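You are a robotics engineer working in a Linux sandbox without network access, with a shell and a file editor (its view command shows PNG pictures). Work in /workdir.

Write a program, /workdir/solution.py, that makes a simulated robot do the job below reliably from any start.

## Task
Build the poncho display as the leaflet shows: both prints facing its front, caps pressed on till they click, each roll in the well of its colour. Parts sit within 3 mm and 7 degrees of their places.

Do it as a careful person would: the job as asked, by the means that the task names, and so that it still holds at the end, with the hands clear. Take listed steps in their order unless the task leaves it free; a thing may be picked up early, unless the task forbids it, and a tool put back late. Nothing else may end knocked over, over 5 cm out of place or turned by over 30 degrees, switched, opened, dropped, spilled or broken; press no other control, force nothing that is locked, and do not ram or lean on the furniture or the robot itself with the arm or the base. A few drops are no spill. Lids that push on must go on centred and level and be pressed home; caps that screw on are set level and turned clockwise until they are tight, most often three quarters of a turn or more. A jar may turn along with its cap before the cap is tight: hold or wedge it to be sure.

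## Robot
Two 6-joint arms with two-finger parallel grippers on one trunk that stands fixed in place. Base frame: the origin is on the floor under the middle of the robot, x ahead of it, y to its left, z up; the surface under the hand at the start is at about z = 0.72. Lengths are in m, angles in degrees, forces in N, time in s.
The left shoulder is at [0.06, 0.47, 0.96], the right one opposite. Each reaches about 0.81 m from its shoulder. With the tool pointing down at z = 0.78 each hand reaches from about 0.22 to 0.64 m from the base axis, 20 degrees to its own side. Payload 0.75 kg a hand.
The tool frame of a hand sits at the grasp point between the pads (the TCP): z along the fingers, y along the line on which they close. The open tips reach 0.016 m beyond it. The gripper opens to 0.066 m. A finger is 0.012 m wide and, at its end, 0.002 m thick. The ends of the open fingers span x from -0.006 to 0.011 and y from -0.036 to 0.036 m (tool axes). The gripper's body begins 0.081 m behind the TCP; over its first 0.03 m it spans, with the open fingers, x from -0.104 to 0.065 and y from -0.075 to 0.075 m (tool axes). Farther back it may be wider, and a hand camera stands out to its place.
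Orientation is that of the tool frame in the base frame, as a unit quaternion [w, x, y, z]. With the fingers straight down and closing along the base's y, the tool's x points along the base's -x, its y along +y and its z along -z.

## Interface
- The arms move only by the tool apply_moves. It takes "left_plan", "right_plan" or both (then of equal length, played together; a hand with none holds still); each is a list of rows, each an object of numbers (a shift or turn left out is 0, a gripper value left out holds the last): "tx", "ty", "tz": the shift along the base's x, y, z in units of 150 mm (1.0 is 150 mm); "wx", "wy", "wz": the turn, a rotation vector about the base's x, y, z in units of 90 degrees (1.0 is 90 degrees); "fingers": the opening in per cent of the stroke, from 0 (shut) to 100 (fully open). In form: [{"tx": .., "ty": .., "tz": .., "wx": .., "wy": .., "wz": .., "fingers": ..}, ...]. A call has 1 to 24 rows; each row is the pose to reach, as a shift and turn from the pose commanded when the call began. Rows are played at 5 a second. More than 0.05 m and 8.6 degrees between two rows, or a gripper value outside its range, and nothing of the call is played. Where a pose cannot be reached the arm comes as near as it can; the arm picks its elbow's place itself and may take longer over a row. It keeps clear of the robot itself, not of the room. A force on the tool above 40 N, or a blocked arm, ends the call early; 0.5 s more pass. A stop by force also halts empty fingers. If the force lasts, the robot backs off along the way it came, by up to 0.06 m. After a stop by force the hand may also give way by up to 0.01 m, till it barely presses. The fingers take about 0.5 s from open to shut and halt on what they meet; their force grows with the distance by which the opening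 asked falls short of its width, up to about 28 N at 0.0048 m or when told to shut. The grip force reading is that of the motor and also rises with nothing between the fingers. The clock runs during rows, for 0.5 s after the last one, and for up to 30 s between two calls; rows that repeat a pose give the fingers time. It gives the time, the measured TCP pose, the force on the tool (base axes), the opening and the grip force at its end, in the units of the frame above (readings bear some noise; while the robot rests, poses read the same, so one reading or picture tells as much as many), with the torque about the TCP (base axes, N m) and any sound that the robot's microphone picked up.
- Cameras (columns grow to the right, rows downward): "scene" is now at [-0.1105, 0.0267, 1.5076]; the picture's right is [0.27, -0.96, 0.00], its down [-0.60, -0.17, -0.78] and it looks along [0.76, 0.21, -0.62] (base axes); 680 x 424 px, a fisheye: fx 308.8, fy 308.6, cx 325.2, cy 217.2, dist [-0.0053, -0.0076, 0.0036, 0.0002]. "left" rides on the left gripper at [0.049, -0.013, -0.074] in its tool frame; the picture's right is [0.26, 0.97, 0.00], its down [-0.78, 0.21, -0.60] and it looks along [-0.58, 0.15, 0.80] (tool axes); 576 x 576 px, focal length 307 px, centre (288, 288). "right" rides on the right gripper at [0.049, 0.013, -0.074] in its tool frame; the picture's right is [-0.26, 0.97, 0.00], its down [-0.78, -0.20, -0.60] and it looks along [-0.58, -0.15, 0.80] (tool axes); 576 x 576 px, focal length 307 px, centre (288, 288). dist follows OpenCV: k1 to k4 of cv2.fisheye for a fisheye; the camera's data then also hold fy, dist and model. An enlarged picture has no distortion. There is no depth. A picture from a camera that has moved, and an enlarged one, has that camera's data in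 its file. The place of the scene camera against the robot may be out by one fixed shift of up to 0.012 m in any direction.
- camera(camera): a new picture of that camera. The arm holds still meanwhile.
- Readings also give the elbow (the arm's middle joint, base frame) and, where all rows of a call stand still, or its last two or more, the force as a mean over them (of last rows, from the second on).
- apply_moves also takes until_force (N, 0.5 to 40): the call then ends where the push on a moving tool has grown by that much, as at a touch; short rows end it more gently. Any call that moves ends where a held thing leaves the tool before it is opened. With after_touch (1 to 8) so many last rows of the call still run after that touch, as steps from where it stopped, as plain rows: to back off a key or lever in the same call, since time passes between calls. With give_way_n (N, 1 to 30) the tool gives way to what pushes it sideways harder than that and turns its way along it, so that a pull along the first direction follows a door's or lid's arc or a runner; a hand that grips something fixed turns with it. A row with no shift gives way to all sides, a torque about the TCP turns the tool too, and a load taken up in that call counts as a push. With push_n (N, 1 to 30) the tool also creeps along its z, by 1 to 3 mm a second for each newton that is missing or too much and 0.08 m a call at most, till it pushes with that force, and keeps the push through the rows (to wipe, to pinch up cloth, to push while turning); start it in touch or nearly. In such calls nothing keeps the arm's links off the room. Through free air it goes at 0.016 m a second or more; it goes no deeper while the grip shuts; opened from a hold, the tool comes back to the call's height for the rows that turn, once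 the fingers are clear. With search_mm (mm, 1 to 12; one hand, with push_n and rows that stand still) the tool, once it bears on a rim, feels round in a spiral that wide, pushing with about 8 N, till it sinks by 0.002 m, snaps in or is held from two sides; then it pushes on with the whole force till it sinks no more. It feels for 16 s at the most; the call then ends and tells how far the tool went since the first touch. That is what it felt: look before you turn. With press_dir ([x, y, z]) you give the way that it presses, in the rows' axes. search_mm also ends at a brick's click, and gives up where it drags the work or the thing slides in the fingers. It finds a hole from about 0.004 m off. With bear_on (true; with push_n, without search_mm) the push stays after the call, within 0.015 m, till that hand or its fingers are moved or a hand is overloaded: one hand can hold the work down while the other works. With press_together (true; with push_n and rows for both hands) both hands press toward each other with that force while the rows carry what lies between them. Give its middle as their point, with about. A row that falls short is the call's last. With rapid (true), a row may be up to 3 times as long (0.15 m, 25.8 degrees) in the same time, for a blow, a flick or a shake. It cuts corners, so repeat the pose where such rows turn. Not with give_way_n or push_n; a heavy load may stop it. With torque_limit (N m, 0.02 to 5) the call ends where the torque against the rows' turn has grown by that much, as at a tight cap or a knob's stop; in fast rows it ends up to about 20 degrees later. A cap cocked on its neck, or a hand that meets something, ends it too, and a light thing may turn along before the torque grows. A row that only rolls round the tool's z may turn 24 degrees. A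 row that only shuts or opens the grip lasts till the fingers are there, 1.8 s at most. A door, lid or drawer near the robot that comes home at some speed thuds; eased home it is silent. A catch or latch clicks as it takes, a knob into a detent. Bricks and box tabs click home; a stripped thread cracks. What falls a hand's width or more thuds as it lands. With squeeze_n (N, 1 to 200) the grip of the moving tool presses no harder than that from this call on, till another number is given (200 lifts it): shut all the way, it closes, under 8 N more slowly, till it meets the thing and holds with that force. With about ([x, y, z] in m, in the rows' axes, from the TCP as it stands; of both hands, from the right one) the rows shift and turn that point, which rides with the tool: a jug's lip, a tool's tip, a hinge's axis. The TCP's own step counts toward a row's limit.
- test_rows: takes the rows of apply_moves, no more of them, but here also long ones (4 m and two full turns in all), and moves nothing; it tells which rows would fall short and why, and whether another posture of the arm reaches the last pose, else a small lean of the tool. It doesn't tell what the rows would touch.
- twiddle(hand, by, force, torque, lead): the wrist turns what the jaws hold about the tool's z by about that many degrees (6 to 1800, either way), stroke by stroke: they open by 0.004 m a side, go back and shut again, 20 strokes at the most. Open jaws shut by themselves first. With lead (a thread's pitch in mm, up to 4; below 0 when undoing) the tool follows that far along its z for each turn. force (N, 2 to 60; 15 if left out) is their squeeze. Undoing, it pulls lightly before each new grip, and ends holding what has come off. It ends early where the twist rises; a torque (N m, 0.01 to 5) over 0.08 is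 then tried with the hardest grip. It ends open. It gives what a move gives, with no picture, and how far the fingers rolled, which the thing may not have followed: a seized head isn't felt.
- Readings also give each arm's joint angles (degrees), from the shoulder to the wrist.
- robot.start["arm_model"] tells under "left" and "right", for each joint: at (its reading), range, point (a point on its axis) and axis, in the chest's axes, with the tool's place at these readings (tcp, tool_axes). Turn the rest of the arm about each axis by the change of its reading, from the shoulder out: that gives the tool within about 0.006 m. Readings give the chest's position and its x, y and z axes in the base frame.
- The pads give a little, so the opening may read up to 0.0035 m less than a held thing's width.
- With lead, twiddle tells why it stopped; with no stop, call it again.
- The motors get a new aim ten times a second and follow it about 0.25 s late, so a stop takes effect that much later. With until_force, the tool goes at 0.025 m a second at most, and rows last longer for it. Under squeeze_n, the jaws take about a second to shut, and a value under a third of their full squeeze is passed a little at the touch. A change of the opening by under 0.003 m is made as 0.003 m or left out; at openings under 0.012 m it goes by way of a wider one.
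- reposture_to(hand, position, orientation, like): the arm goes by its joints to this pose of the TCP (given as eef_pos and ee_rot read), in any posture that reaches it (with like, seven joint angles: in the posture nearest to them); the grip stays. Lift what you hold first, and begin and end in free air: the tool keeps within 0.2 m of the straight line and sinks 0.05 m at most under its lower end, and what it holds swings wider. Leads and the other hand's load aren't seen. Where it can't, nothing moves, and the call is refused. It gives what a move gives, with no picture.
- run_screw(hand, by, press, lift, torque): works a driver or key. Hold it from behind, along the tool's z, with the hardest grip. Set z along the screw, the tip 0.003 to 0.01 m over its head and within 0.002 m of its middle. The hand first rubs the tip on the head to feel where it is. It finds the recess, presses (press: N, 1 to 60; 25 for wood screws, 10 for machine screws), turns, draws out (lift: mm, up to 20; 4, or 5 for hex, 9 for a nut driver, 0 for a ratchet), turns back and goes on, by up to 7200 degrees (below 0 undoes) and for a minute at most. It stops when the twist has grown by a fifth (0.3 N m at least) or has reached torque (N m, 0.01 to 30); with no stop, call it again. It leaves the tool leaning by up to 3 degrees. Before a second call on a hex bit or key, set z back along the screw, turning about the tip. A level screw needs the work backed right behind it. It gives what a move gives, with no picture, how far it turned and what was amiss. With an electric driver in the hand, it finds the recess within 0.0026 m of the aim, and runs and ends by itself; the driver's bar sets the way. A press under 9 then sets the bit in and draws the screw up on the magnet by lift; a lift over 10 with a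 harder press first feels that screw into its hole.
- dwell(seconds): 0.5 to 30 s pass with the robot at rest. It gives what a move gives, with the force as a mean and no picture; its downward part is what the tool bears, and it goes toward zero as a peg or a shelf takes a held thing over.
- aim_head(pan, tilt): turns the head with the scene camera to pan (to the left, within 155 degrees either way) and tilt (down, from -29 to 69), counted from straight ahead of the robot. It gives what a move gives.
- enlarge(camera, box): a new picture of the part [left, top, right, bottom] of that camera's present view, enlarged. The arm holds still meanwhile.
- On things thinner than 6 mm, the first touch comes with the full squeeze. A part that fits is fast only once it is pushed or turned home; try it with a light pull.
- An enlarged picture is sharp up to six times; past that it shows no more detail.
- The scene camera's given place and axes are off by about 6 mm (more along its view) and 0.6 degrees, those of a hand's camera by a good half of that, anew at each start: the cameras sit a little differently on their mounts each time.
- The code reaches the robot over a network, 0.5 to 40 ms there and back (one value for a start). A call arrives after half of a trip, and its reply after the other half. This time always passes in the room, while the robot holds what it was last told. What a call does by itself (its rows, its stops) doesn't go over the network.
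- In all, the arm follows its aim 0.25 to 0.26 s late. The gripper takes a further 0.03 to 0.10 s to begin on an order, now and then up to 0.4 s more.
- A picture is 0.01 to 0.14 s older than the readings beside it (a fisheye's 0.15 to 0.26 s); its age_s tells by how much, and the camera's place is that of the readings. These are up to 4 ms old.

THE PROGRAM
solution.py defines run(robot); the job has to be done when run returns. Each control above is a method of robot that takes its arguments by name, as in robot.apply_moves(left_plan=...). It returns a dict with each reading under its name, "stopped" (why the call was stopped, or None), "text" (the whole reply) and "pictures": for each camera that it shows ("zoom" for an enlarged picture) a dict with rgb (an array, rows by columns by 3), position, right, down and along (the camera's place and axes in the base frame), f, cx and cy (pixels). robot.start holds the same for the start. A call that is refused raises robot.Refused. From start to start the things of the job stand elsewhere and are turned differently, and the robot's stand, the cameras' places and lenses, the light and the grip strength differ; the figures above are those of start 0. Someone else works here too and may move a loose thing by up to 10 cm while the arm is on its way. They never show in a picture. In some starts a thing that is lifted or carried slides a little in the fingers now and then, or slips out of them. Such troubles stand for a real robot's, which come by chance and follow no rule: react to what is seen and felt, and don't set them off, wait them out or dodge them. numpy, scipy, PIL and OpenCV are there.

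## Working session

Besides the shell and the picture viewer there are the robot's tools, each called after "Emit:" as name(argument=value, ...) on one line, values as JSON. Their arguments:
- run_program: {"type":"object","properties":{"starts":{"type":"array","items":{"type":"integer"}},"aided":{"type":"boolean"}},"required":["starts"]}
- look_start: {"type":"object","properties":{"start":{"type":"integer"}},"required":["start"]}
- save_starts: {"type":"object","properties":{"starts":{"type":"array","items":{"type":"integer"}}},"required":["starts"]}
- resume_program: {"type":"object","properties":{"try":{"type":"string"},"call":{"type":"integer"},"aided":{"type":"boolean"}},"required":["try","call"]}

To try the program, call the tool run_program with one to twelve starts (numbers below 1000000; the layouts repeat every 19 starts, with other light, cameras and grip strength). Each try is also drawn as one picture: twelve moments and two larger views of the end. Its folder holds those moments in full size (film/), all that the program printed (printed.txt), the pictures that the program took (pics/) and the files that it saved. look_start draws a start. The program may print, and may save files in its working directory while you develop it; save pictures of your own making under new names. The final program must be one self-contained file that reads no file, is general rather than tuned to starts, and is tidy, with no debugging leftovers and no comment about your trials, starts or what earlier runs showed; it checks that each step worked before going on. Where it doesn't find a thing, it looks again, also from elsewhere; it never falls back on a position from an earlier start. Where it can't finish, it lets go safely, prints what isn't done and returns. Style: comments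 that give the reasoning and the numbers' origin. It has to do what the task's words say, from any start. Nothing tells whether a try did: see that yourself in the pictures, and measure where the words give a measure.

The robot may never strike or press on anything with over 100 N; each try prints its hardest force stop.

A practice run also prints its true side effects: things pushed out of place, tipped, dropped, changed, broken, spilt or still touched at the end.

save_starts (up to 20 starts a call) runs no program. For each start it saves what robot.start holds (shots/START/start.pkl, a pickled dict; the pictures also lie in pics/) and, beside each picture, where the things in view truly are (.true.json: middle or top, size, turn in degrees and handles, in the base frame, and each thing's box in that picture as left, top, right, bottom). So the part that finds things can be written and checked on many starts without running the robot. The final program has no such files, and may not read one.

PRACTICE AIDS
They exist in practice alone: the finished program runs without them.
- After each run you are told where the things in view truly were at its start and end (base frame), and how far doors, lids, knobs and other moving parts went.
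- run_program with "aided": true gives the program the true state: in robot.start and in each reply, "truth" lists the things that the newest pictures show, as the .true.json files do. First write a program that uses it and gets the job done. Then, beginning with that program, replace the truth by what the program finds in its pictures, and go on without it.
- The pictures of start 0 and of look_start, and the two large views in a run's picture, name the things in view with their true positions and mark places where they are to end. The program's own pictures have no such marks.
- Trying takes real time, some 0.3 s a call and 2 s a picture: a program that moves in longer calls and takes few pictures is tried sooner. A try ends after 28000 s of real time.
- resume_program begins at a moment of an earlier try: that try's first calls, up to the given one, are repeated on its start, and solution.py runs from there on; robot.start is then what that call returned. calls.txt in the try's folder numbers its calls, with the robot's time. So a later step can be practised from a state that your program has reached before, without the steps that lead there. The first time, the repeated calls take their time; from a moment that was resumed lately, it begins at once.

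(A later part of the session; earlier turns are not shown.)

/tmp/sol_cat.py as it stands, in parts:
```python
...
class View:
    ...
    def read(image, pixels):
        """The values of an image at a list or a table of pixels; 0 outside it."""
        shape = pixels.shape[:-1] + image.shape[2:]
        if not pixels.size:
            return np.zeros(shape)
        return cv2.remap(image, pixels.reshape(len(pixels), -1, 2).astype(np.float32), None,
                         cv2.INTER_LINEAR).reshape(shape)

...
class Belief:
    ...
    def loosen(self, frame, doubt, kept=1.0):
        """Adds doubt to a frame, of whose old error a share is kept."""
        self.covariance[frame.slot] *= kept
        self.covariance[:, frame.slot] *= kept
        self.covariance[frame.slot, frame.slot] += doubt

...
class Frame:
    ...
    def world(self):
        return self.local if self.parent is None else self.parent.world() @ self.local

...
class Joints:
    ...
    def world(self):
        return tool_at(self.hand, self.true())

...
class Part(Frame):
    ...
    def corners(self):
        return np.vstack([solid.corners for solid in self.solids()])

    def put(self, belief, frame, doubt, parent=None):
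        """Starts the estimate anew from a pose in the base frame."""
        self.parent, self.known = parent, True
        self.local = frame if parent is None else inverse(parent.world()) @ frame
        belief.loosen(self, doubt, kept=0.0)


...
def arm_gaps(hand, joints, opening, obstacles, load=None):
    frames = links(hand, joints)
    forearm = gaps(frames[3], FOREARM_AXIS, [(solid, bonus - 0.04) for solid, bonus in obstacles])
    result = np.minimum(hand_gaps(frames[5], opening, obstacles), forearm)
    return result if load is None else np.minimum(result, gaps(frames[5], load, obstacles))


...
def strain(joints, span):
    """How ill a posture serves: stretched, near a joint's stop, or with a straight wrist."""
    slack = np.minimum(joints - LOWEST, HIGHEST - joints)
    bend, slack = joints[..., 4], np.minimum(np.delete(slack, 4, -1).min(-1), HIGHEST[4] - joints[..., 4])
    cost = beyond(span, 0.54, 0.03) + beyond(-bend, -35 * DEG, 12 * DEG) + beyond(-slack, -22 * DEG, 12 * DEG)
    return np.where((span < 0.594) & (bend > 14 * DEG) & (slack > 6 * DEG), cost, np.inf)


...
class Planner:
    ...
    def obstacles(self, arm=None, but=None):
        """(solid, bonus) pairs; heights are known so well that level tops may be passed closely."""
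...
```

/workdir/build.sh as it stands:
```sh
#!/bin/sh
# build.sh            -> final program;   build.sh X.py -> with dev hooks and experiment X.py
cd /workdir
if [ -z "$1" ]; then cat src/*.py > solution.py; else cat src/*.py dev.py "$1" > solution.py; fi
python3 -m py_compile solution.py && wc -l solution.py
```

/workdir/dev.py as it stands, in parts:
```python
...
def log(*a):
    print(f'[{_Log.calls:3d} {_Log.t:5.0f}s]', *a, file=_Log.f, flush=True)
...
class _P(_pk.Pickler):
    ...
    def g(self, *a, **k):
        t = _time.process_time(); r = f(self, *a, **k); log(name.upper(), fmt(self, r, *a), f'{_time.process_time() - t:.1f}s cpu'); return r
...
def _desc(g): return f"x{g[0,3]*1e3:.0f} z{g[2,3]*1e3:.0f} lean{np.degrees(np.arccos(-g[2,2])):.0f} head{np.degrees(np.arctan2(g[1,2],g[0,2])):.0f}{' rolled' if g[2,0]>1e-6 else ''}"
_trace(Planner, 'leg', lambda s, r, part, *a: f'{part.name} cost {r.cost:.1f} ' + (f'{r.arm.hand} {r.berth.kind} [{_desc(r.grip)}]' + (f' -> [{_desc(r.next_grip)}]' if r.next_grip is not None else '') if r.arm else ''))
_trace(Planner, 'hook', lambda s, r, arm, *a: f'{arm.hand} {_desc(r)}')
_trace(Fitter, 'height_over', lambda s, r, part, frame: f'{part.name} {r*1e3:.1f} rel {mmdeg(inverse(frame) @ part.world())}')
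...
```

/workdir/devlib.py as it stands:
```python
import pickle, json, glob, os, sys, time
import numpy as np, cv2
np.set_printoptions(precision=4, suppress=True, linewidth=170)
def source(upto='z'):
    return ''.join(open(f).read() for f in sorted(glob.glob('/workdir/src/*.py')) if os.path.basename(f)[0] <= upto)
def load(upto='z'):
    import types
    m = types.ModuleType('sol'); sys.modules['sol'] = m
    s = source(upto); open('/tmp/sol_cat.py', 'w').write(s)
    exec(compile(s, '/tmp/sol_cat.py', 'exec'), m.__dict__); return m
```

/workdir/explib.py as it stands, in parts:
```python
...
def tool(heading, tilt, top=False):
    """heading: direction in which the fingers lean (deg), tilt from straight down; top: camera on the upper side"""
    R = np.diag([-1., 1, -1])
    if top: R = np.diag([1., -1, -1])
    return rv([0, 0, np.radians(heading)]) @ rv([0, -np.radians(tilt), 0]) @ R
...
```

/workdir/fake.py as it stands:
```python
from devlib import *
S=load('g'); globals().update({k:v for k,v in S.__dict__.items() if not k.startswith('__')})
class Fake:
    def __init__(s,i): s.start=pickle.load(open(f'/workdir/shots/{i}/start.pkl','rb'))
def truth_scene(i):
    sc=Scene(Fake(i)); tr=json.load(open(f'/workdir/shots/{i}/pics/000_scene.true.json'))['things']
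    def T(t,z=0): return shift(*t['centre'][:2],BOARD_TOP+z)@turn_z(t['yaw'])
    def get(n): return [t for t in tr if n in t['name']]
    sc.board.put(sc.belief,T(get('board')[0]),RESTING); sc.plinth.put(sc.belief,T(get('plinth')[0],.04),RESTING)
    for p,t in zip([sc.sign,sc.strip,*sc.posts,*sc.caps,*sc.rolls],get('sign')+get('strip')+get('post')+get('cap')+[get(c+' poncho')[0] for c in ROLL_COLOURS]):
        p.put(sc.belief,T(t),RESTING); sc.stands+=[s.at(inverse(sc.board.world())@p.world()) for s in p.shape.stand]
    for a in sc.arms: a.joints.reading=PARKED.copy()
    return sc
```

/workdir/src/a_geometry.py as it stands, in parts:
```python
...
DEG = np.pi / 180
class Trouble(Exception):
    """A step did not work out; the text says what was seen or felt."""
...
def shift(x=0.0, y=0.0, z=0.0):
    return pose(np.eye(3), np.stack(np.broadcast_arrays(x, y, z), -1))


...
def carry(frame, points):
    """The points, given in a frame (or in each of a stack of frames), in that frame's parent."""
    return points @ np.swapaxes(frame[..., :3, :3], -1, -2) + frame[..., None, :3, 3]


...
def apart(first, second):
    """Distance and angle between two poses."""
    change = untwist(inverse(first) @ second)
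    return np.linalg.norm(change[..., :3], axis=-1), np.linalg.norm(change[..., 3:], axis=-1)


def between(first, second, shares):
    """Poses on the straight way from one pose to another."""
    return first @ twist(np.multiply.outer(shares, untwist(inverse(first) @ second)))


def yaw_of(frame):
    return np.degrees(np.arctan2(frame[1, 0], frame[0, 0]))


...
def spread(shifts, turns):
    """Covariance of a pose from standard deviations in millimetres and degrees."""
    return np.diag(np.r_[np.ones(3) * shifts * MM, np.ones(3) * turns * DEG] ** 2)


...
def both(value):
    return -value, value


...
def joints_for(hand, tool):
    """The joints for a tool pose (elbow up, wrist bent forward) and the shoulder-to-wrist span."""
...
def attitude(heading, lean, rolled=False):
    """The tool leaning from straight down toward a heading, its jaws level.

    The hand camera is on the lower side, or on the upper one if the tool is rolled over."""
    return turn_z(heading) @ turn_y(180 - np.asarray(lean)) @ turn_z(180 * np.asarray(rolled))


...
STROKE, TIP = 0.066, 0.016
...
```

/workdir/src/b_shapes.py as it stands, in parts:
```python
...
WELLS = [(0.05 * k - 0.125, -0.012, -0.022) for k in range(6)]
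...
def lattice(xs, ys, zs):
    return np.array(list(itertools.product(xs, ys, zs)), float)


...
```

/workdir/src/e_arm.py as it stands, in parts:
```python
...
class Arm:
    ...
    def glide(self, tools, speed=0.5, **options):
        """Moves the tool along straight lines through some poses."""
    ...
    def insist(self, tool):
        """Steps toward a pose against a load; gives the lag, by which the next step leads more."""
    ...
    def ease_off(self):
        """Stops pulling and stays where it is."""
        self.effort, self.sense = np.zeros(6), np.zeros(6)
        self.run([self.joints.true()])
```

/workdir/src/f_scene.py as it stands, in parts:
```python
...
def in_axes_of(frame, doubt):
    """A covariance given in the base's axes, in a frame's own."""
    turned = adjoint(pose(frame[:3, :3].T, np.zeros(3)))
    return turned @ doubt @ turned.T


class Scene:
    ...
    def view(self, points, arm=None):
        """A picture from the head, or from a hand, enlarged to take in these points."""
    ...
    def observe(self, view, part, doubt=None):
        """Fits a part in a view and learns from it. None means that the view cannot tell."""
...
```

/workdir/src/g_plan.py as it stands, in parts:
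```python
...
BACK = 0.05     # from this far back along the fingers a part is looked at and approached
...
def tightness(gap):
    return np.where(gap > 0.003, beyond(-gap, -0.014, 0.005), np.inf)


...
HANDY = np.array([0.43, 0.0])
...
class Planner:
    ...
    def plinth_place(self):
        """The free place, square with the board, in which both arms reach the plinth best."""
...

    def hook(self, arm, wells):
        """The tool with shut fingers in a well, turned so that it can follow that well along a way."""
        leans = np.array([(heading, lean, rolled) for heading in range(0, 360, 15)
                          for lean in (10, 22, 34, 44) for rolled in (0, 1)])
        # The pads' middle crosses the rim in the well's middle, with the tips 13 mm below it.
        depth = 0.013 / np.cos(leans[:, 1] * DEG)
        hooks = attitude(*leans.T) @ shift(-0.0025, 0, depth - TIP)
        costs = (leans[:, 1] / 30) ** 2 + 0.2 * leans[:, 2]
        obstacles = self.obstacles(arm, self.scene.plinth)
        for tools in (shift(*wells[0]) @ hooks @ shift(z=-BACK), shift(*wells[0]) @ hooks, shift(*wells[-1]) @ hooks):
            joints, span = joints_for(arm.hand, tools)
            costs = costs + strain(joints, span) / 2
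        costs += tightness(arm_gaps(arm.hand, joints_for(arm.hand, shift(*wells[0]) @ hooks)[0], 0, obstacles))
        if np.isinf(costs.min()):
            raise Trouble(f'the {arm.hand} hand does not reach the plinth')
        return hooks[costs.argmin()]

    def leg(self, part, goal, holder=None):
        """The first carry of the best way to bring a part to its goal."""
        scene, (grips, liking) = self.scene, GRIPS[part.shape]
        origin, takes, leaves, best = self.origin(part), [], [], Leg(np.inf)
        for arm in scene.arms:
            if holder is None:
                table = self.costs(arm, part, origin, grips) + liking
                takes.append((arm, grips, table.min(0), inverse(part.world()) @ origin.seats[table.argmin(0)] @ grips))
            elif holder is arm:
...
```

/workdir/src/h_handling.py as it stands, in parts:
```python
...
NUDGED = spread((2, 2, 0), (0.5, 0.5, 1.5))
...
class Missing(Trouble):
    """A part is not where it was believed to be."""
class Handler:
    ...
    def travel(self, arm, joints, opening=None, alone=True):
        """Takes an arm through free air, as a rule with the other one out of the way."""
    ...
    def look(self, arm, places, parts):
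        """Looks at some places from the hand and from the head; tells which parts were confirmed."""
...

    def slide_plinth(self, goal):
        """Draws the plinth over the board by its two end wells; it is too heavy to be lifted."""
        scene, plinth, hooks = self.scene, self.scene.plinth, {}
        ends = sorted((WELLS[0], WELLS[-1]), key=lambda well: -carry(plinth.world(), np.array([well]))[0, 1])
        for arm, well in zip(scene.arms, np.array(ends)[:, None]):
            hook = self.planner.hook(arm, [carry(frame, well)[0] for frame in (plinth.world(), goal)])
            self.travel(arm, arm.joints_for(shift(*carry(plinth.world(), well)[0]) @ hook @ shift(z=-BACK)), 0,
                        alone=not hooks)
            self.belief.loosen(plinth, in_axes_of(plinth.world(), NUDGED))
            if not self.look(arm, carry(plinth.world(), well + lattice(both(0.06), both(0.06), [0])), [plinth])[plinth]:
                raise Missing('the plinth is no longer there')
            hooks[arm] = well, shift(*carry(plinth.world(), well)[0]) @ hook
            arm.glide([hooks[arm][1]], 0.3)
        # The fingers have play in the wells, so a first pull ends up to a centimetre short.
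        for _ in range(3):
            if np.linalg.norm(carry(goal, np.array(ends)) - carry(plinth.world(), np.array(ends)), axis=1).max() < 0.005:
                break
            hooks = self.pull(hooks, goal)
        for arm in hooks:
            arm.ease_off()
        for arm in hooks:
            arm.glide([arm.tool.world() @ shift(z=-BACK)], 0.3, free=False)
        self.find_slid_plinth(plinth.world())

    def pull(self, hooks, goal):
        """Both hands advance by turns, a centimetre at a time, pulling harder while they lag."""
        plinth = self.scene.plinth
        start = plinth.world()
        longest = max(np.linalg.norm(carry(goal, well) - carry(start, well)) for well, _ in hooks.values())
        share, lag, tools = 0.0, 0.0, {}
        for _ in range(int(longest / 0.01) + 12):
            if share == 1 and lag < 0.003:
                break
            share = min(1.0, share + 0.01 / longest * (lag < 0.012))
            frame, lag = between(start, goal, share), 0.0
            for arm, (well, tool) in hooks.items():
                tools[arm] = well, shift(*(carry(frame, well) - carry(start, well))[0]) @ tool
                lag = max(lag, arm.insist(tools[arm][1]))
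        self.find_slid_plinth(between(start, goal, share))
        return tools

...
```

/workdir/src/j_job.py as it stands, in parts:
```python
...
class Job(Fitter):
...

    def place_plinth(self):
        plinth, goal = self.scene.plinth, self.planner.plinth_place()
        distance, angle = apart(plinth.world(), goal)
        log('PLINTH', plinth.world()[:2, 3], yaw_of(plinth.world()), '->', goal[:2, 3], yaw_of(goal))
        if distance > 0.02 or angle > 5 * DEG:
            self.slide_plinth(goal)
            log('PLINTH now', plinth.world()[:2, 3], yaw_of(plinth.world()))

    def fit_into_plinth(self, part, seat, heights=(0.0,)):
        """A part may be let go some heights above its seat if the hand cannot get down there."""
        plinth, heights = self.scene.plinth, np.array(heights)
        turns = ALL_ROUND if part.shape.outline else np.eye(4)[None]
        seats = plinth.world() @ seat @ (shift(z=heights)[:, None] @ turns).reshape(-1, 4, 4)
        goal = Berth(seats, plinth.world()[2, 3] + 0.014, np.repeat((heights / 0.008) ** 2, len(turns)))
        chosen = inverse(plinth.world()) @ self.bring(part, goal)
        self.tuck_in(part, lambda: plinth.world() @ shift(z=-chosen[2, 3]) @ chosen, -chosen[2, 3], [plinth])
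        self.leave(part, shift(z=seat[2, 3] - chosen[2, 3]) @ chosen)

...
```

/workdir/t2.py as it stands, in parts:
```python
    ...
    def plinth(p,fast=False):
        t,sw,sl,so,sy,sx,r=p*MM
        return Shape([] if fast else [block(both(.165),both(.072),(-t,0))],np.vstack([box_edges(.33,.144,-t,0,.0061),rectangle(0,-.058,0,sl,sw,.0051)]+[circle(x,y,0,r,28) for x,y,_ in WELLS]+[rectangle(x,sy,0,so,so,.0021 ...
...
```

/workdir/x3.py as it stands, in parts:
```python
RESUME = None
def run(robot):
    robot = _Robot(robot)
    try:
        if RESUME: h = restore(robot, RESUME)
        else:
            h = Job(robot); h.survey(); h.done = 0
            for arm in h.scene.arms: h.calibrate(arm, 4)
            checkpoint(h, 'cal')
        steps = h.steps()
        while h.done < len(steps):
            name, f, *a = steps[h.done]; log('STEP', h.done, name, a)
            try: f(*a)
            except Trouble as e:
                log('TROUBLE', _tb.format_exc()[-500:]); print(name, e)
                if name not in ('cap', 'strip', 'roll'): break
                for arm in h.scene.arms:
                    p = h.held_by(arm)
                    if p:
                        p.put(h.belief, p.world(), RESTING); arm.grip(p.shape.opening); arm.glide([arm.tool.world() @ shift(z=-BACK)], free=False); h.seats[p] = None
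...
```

```bash
cd /workdir; cat > t6.py <<'E'
from fake import *
sc=truth_scene(18); pl=Planner(sc); P=sc.plinth.world(); arm=sc.arms[0]
leans=np.array([(h,l,r) for h in range(-90,46,15) for l in (22,34,44,54) for r in (0,1)])
depth=0.013/np.cos(leans[:,1]*DEG); hooks=attitude(*leans.T)@shift(-0.0025,0,depth-TIP)
for w in WELLS[:2]:
    p=carry(P,np.array([w]))[0]; print(p)
    for dz in (0,.022):
        q,span=joints_for('left',shift(*p)@shift(z=dz)@hooks); g=arm_gaps('left',q,0,pl.obstacles(arm,sc.plinth)); st=strain(q,span)
        print(dz,[(l.tolist(),round(s,1),round(gg*1e3)) for l,s,gg in zip(leans,st.tolist(),g.tolist()) if np.isfinite(s) and gg>0])
E
python3 t6.py
```

```text
[0.5957 0.0485 0.747 ]
0 []
0.022 []
[ 0.5923 -0.0013  0.747 ]
0 []
0.022 []
```

```bash
cd /workdir; cat >> t6.py <<'E'
p=carry(P,np.array([WELLS[0]]))[0]+(0,0,.022)
q,span=joints_for('left',shift(*p)@hooks); g=arm_gaps('left',q,0,pl.obstacles(arm,sc.plinth)); st=strain(q,span)
for l,s,gg,qq,sp in zip(leans,st,g,q,span):
    if l[2]==0 and l[1]>30: print(l,round(s,1),round(gg*1e3),np.degrees(qq).round(),round(sp,3))
E
python3 t6.py | tail -30
```

```text
[-90  34   0] inf -12 [ 30.  81.  11.  31.  72. -65.] 0.62
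[-90  44   0] inf -15 [ 28.  83.  11.  42.  68. -72.] 0.609
[-90  54   0] inf -13 [ 26.  80.  22.  56.  61. -85.] 0.603
[-75  34   0] inf -12 [ 32.  72.  30.  28.  55. -54.] 0.598
[-75  44   0] inf -12 [ 30.  67.  44.  45.  44. -71.] 0.581
[-75  54   0] inf -15 [ 29.  67.  51.  66.  40. -91.] 0.57
[-60  34   0] inf -8 [ 34.  65.  44.  21.  42. -38.] 0.582
[-60  44   0] 2.0 -8 [ 33.  61.  56.  42.  28. -58.] 0.56
[-60  54   0] 2.3 -10 [ 32.  61.  63.  77.  23. -93.] 0.546
[-45  34   0] 2.7 -6 [ 37.  62.  49.   8.  35. -13.] 0.573
[-45  44   0] 3.1 -16 [ 37.  59.  61.  20.  17. -26.] 0.549
[-45  54   0] inf -16 [ 36.  59.  68.  93.   7. -99.] 0.533
[-30  34   0] 2.7 -2 [40. 63. 49. -9. 35. 16.] 0.574
[-30  44   0] 3.0 -10 [ 40.  59.  61. -24.  18.  30.] 0.55
[-30  54   0] inf -14 [ 41.  59.  68. -91.   9.  97.] 0.534
[-15  34   0] inf 3 [ 42.  65.  43. -22.  43.  40.] 0.583
[-15  44   0] 2.0 -1 [ 44.  62.  55. -43.  30.  60.] 0.562
[-15  54   0] 2.1 -4 [ 45.  62.  62. -76.  24.  93.] 0.548
[ 0 34  0] inf 13 [ 45.  73.  28. -28.  57.  55.] 0.6
[ 0 44  0] inf 11 [ 46.  68.  43. -45.  46.  72.] 0.583
[ 0 54  0] inf 10 [ 48.  67.  49. -65.  42.  91.] 0.573
[15 34  0] inf 15 [ 46.  81.  11. -31.  73.  67.] 0.623
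[15 44  0] inf 16 [ 48.  83.  11. -42.  69.  73.] 0.612
[15 54  0] inf 15 [ 50.  86.  11. -54.  66.  81.] 0.606
[30 34  0] inf 4 [ 47.  81.  11. -33.  81.  81.] 0.649
[30 44  0] inf 2 [ 49.  83.  11. -44.  80.  85.] 0.645
[30 54  0] inf -1 [ 51.  85.  11. -55.  79.  90.] 0.645
[45 34  0] inf 1 [ 47.  81.  11. -34.  90.  93.] 0.678
[45 44  0] inf -5 [ 50.  83.  11. -44.  90.  96.] 0.681
[45 54  0] inf -12 [ 51.  85.  11. -54.  91.  99.] 0.685
```

```bash
cd /workdir; python3 - <<'E'
p='src/g_plan.py'; s=open(p).read()
a=s.index("    def hook(self"); b=s.index("    def leg(self")
s=s[:a]+'''    def hook(self, arm, start, end):
        """The tool with shut fingers in a well, turned so that it can follow the well; or None."""
        leans = np.array(list(itertools.product(range(0, 360, 15), (10, 22, 34, 44), (0, 1))))
        # The pads' middle crosses the rim in the well's middle, with the tips 13 mm below it.
        hooks = attitude(*leans.T) @ shift(-0.0025, 0, 0.013 / np.cos(leans[:, 1] * DEG) - TIP)
        joints, span = joints_for(arm.hand, np.array([shift(*start) @ hooks, shift(*end) @ hooks,
                                                      shift(*start) @ hooks @ shift(z=-BACK)]))
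        costs = (leans[:, 1] / 30) ** 2 + 0.2 * leans[:, 2] + strain(joints, span).max(0) + tightness(
            arm_gaps(arm.hand, joints[0], 0, self.obstacles(but=self.scene.plinth)))
        return hooks[costs.argmin()] if np.isfinite(costs.min()) else None

    def hooks(self, goal):
        """For each hand its end well and its hook; where one cannot reach, a middle well for the other."""
        (left, right), now = self.scene.arms, self.scene.plinth.world()
        wells = sorted((shift(x, y) for x, y, _ in WELLS), key=lambda well: -(now @ well)[1, 3])
        for choice in ({left: 0, right: 5}, {right: 2}, {left: 3}, {right: 3}, {left: 2}):
            hooks = {arm: (wells[k], self.hook(arm, (now @ wells[k])[:3, 3], (goal @ wells[k])[:3, 3]))
                     for arm, k in choice.items()}
            if all(hook is not None for _, hook in hooks.values()):
                return hooks
        raise Trouble('no hand reaches the plinth')

'''+s[b:]
open(p,'w').write(s)
p='src/h_handling.py'; s=open(p).read()
a=s.index("    def slide_plinth(self")
s=s[:a]+'''    def slide_plinth(self, goal):
        """Draws the plinth over the board with fingertips in its wells; it is too heavy to lift."""
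        plinth, hooks, tools = self.scene.plinth, self.planner.hooks(goal), {}
        if len(hooks) == 1:
            # One hand alone cannot steer it, so it only brings it within the other's reach.
            goal = between(plinth.world(), goal, min(1, 0.05 / apart(plinth.world(), goal)[0]))
        for arm, (well, hook) in hooks.items():
            self.travel(arm, arm.joints_for(shift(*(plinth.world() @ well)[:3, 3]) @ hook @ shift(z=-BACK)), 0,
                        alone=not tools)
            self.belief.loosen(plinth, in_axes_of(plinth.world(), NUDGED))
            if not self.look(arm, carry(plinth.world() @ well, lattice(both(0.06), both(0.06), [0])), [plinth])[plinth]:
                raise Missing('the plinth is no longer there')
            tools[arm] = shift(*(plinth.world() @ well)[:3, 3]) @ hook
            arm.glide([tools[arm]], 0.3)
        # The fingers have play in the wells, so a first pull ends up to a centimetre short.
        for _ in range(3):
            way = max(apart(plinth.world() @ well, goal @ well)[0] for well, _ in hooks.values())
            if way > 0.005:
                tools = self.pull(tools, {arm: well for arm, (well, _) in hooks.items()}, goal, way)
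        for arm in hooks:
            arm.ease_off()
        for arm in hooks:
            arm.glide([arm.tool.world() @ shift(z=-BACK)], 0.3, free=False)
        self.find_slid_plinth(plinth.world())

    def pull(self, tools, wells, goal, way):
        """The hands advance by turns, a centimetre at a time, and pull harder while they lag."""
        start, share, lag = self.scene.plinth.world(), 0.0, 0.0
        for _ in range(int(way / 0.01) + 10):
            share = min(1.0, share + 0.01 / way * (lag < 0.012))
            frame = between(start, goal, share)
            aims = {arm: shift(*((frame - start) @ well)[:3, 3]) @ tools[arm] for arm, well in wells.items()}
            lag = max([arm.insist(aim) for arm, aim in aims.items()])
            if share == 1 and lag < 0.003:
                break
        self.find_slid_plinth(frame)
        return aims

    def find_slid_plinth(self, frame):
        plinth = self.scene.plinth
        plinth.put(self.belief, frame, in_axes_of(frame, spread((9, 9, 0.3), (0.2, 0.2, 3.5))))
        if not self.scene.observe(self.scene.view(plinth.corners()), plinth):
            raise Missing('the plinth did not follow the hands')
'''
open(p,'w').write(s)
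p='src/j_job.py'; s=open(p).read()
a=s.index("    def place_plinth(self"); b=s.index("    def fit_into_plinth")
s=s[:a]+'''    def place_plinth(self):
        for _ in range(3):
            plinth, goal = self.scene.plinth, self.planner.plinth_place()
            distance, angle = apart(plinth.world(), goal)
            log('PLINTH', plinth.world()[:2, 3].round(3).tolist(), yaw_of(plinth.world()), '->', goal[:2, 3].round(3).tolist(), yaw_of(goal))
            if distance < (0.025 if plinth.world()[0, 3] < HANDY[0] + 0.025 else 0.012) and angle < 5 * DEG:
                break
            self.slide_plinth(goal)

'''+s[b:]
open(p,'w').write(s)
p='dev.py'; s=open(p).read()
s=s.replace("lambda s, r, arm, *a: f'{arm.hand} {_desc(r)}')","lambda s, r, arm, *a: f'{arm.hand} {r is not None and _desc(r)}')")
open(p,'w').write(s)
E
./build.sh x3.py; cat > t5.py <<'E'
from fake import *
for i in map(int,sys.argv[1:]):
    sc=truth_scene(i); pl=Planner(sc); t=time.time(); g=pl.plinth_place(); P=sc.plinth.world(); B=sc.board.world()
    out=[f"{a.hand} {w[0,3]:.3f} l{np.degrees(np.arccos(-h[2,2])):.0f} h{np.degrees(np.arctan2(h[1,2],h[0,2])):.0f}" for a,(w,h) in pl.hooks(g).items()]
    print(i,P[:2,3],round(yaw_of(P)),'->',g[:2,3].round(3),round(yaw_of(g)),'rel',(g-B)[:2,3].round(3),out,f'{time.time()-t:.1f}s')
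E
python3 t5.py 7 14 18 12
```

```text
1987 solution.py
7 [0.486 0.116] -60 -> [0.43  0.073] -90 rel [-0.01 -0.02] ['left -0.125 l10 h0', 'right 0.125 l34 h30'] 0.5s
14 [0.567 0.033] 70 -> [0.529 0.028] 90 rel [ 0.025 -0.02 ] ['left 0.125 l34 h0', 'right -0.125 l34 h-15'] 0.2s
18 [ 0.599 -0.077] -94 -> [ 0.478 -0.075] -90 rel [-0.01   0.035] ['right -0.025 l34 h30'] 0.2s
12 [ 0.548 -0.01 ] -88 -> [ 0.431 -0.017] -89 rel [-0.011  0.035] ['left -0.125 l22 h0', 'right 0.125 l10 h30'] 0.1s
```

Emit:
run_program(starts=[5,13,1,2,18])

```text
start 5: the program ran to its end; ended at 615 s after 343 calls; force stops 0; side effects: none; picture: runs/013_start5/film.png
truly, at the start (base frame, m): display plinth middle [0.439, -0.01, 0.749], turned -90.0 degrees; display sign middle [0.395, -0.23, 0.797], turned -180.0 degrees; shelf strip middle [0.274, -0.011, 0.749], turned -90.0 degrees; grooved post middle [0.471, -0.31, 0.812], turned -180.0 degrees; grooved post middle [0.386, -0.31, 0.812], turned -180.0 degrees; red poncho roll middle [0.287, 0.229, 0.776], turned -90.0 degrees; orange poncho roll middle [0.467, 0.23, 0.776], turned -90.0 degrees; yellow poncho roll middle [0.377, 0.23, 0.776], turned -90.0 degrees; green poncho roll middle [0.287, 0.319, 0.776], turned -90.0 degrees; blue poncho roll middle [0.467, 0.32, 0.776], turned -90.0 degrees; purple poncho roll middle [0.377, 0.32, 0.776], turned -90.0 degrees; drop cap middle [0.29, -0.296, 0.746], turned 90.0 degrees; drop cap middle [0.291, -0.366, 0.746], turned 90.0 degrees; grey parts board middle [0.389, -0.01, 0.733], turned -90.0 degrees
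truly, at the end (base frame, m): display plinth middle [0.439, -0.011, 0.749], turned -91.0 degrees; display sign middle [0.489, -0.013, 0.837], turned -91.0 degrees; shelf strip middle [0.381, -0.01, 0.777], turned -90.0 degrees; grooved post middle [0.49, 0.128, 0.832], turned -91.0 degrees; grooved post middle [0.488, -0.152, 0.832], turned 89.0 degrees; red poncho roll middle [0.429, 0.113, 0.796], turned -161.0 degrees; orange poncho roll middle [0.429, 0.063, 0.796], turned -12.0 degrees; yellow poncho roll middle [0.428, 0.013, 0.796], turned -167.0 degrees; green poncho roll middle [0.428, -0.036, 0.796], turned 159.0 degrees; blue poncho roll middle [0.427, -0.087, 0.796], turned -21.0 degrees; purple poncho roll middle [0.425, -0.136, 0.796], turned -13.0 degrees; drop cap middle [0.484, 0.171, 0.746], turned 95.0 degrees; drop cap middle [0.291, -0.366, 0.746], turned 90.0 degrees
cap the cap does not click
cap the right wrist cannot follow a straight move
solution.py:1958: RuntimeWarning: invalid value encountered in arccos
  def _desc(g): return f"x{g[0,3]*1e3:.0f} z{g[2,3]*1e3:.0f} lean{np.degrees(np.arccos(-g[2,2])):.0f} head{np.degrees(np.arctan2(g[1,2],g[0,2])):.0f}{' rolled' if g[2,0]>1e-6 else ''}"
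roll the plinth is no longer there

start 13: the program ran to its end; ended at 209 s after 140 calls; force stops 0; side effects: none; picture: runs/013_start13/film.png
truly, at the start (base frame, m): display plinth middle [0.454, -0.01, 0.749], turned -91.0 degrees; display sign middle [0.406, -0.23, 0.797], turned 179.0 degrees; shelf strip middle [0.289, -0.008, 0.749], turned -91.0 degrees; grooved post middle [0.479, -0.311, 0.812], turned 179.0 degrees; grooved post middle [0.394, -0.31, 0.812], turned 179.0 degrees; red poncho roll middle [0.308, 0.232, 0.776], turned -91.0 degrees; orange poncho roll middle [0.488, 0.229, 0.776], turned -91.0 degrees; yellow poncho roll middle [0.398, 0.23, 0.776], turned -91.0 degrees; green poncho roll middle [0.309, 0.322, 0.776], turned -91.0 degrees; blue poncho roll middle [0.489, 0.319, 0.776], turned -91.0 degrees; purple poncho roll middle [0.399, 0.32, 0.776], turned -91.0 degrees; drop cap middle [0.3, -0.293, 0.746], turned 89.0 degrees; drop cap middle [0.291, -0.34, 0.746], turned 8.0 degrees; grey parts board middle [0.404, -0.01, 0.733], turned -91.0 degrees; poncho display leaflet middle [0.728, -0.01, 0.853], turned -92.0 degrees
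truly, at the end (base frame, m): display plinth middle [0.414, 0.016, 0.749], turned -96.0 degrees; display sign middle [0.405, -0.228, 0.797], turned 179.0 degrees; shelf strip middle [0.288, -0.006, 0.749], turned -91.0 degrees; grooved post middle [0.405, -0.006, 0.832], turned 179.0 degrees; grooved post middle [0.393, -0.308, 0.812], turned 179.0 degrees; red poncho roll middle [0.307, 0.234, 0.776], turned -91.0 degrees; orange poncho roll middle [0.487, 0.231, 0.776], turned -91.0 degrees; yellow poncho roll middle [0.397, 0.232, 0.776], turned -91.0 degrees; green poncho roll middle [0.308, 0.324, 0.776], turned -91.0 degrees; blue poncho roll middle [0.488, 0.321, 0.776], turned -91.0 degrees; purple poncho roll middle [0.398, 0.322, 0.776], turned -91.0 degrees; drop cap middle [0.299, -0.291, 0.746], turned 89.0 degrees; drop cap middle [0.29, -0.338, 0.746], turned 8.0 degrees
post the jaws shut to 47 mm on the post

start 1: the program ran to its end; ended at 199 s after 142 calls; force stops 0; side effects: none; picture: runs/013_start1/film.png
truly, at the start (base frame, m): display plinth middle [0.522, 0.04, 0.749], turned -91.0 degrees; display sign middle [0.451, -0.176, 0.797], turned 179.0 degrees; shelf strip middle [0.335, 0.046, 0.749], turned -91.0 degrees; grooved post middle [0.525, -0.257, 0.812], turned 179.0 degrees; grooved post middle [0.44, -0.256, 0.812], turned 179.0 degrees; red poncho roll middle [0.353, 0.285, 0.776], turned -91.0 degrees; orange poncho roll middle [0.533, 0.283, 0.776], turned -91.0 degrees; yellow poncho roll middle [0.443, 0.284, 0.776], turned -91.0 degrees; green poncho roll middle [0.354, 0.375, 0.776], turned -91.0 degrees; blue poncho roll middle [0.534, 0.373, 0.776], turned -91.0 degrees; purple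 poncho roll middle [0.444, 0.374, 0.776], turned -91.0 degrees; drop cap middle [0.355, -0.231, 0.746], turned -108.0 degrees; drop cap middle [0.345, -0.31, 0.746], turned 89.0 degrees; grey parts board middle [0.45, 0.044, 0.733], turned -91.0 degrees
truly, at the end (base frame, m): display plinth middle [0.442, 0.024, 0.749], turned -92.0 degrees; display sign middle [0.448, -0.184, 0.797], turned 179.0 degrees; shelf strip middle [0.332, 0.042, 0.749], turned -91.0 degrees; grooved post middle [0.523, -0.261, 0.812], turned -178.0 degrees; grooved post middle [0.438, -0.259, 0.812], turned 179.0 degrees; red poncho roll middle [0.351, 0.282, 0.776], turned -91.0 degrees; orange poncho roll middle [0.531, 0.279, 0.776], turned -91.0 degrees; yellow poncho roll middle [0.441, 0.281, 0.776], turned -91.0 degrees; green poncho roll middle [0.352, 0.372, 0.776], turned -91.0 degrees; blue poncho roll middle [0.532, 0.369, 0.776], turned -91.0 degrees; purple poncho roll middle [0.442, 0.371, 0.776], turned -91.0 degrees; drop cap middle [0.352, -0.234, 0.746], turned -108.0 degrees; drop cap middle [0.342, -0.313, 0.746], turned 89.0 degrees
post the jaws shut to 46 mm on the post

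start 2: the program ran to its end; ended at 758 s after 417 calls; force stops 0; side effects: none; picture: runs/013_start2/film.png
truly, at the start (base frame, m): display plinth middle [0.456, 0.043, 0.749], turned 84.0 degrees; display sign middle [0.4, -0.208, 0.797], turned 179.0 degrees; shelf strip middle [0.283, 0.014, 0.749], turned -91.0 degrees; grooved post middle [0.474, -0.289, 0.812], turned 179.0 degrees; grooved post middle [0.389, -0.288, 0.812], turned 179.0 degrees; red poncho roll middle [0.301, 0.254, 0.776], turned -91.0 degrees; orange poncho roll middle [0.481, 0.251, 0.776], turned -91.0 degrees; yellow poncho roll middle [0.391, 0.252, 0.776], turned -91.0 degrees; green poncho roll middle [0.302, 0.344, 0.776], turned -91.0 degrees; blue poncho roll middle [0.482, 0.341, 0.776], turned -91.0 degrees; purple poncho roll middle [0.392, 0.342, 0.776], turned -91.0 degrees; drop cap middle [0.307, -0.27, 0.746], turned -47.0 degrees; drop cap middle [0.293, -0.341, 0.746], turned 89.0 degrees; grey parts board middle [0.398, 0.012, 0.733], turned -91.0 degrees; poncho display leaflet middle [0.722, 0.005, 0.853], turned -91.0 degrees
truly, at the end (base frame, m): display plinth middle [0.426, 0.001, 0.749], turned 88.0 degrees; display sign middle [0.376, 0.003, 0.837], turned 88.0 degrees; shelf strip middle [0.484, 0.0, 0.777], turned 88.0 degrees; grooved post middle [0.372, -0.138, 0.832], turned 88.0 degrees; grooved post middle [0.38, 0.142, 0.832], turned -92.0 degrees; red poncho roll middle [0.435, -0.124, 0.796], turned -71.0 degrees; orange poncho roll middle [0.534, 0.255, 0.753], turned -82.0 degrees; yellow poncho roll middle [0.437, -0.025, 0.796], turned 144.0 degrees; green poncho roll middle [0.439, 0.024, 0.796],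 turned 104.0 degrees; blue poncho roll middle [0.441, 0.074, 0.796], turned -103.0 degrees; purple poncho roll middle [0.44, 0.126, 0.796], turned 113.0 degrees; drop cap middle [0.38, 0.144, 0.924], turned -95.0 degrees; drop cap middle [0.372, -0.14, 0.924], turned 159.0 degrees
cap the cap does not click
cap the cap does not click
solution.py:1958: RuntimeWarning: invalid value encountered in arccos
  def _desc(g): return f"x{g[0,3]*1e3:.0f} z{g[2,3]*1e3:.0f} lean{np.degrees(np.arccos(-g[2,2])):.0f} head{np.degrees(np.arctan2(g[1,2],g[0,2])):.0f}{' rolled' if g[2,0]>1e-6 else ''}"
roll on the way: stopped in row 1 (left hand): the held thing left the tool; the commanded pose is now the measured one

start 18: the program ran to its end; ended at 332 s after 211 calls; force stops 0; side effects: display post2 is still touched; picture: runs/013_start18/film.png
truly, at the start (base frame, m): display plinth middle [0.599, -0.077, 0.749], turned -94.0 degrees; display sign middle [0.493, -0.33, 0.797], turned -180.0 degrees; shelf strip middle [0.373, -0.11, 0.749], turned -90.0 degrees; grooved post middle [0.568, -0.41, 0.812], turned -180.0 degrees; grooved post middle [0.483, -0.41, 0.812], turned -180.0 degrees; red poncho roll middle [0.388, 0.13, 0.776], turned -90.0 degrees; orange poncho roll middle [0.568, 0.13, 0.776], turned -90.0 degrees; yellow poncho roll middle [0.478, 0.13, 0.776], turned -90.0 degrees; green poncho roll middle [0.388, 0.22, 0.776], turned -90.0 degrees; blue poncho roll middle [0.568, 0.22, 0.776], turned -90.0 degrees; purple poncho roll middle [0.478, 0.22, 0.776], turned -90.0 degrees; drop cap middle [0.388, -0.395, 0.746], turned 90.0 degrees; drop cap middle [0.386, -0.454, 0.746], turned 89.0 degrees; grey parts board middle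 [0.488, -0.11, 0.733], turned -90.0 degrees
truly, at the end (base frame, m): display plinth middle [0.479, -0.072, 0.749], turned -90.0 degrees; display sign middle [0.492, -0.33, 0.797], turned -180.0 degrees; shelf strip middle [0.372, -0.111, 0.749], turned -90.0 degrees; grooved post middle [0.529, 0.068, 0.832], turned -90.0 degrees; grooved post middle [0.283, -0.411, 1.1], turned 106.0 degrees; red poncho roll middle [0.387, 0.129, 0.776], turned -90.0 degrees; orange poncho roll middle [0.567, 0.13, 0.776], turned -90.0 degrees; yellow poncho roll middle [0.477, 0.13, 0.776], turned -90.0 degrees; green poncho roll middle [0.387, 0.219, 0.776], turned -90.0 degrees; blue poncho roll middle [0.567, 0.22, 0.776], turned -90.0 degrees; purple poncho roll middle [0.477, 0.22, 0.776], turned -90.0 degrees; drop cap middle [0.387, -0.396, 0.746], turned 90.0 degrees; drop cap middle [0.385, -0.455, 0.746], turned 89.0 degrees
post the post has left the fingers
```

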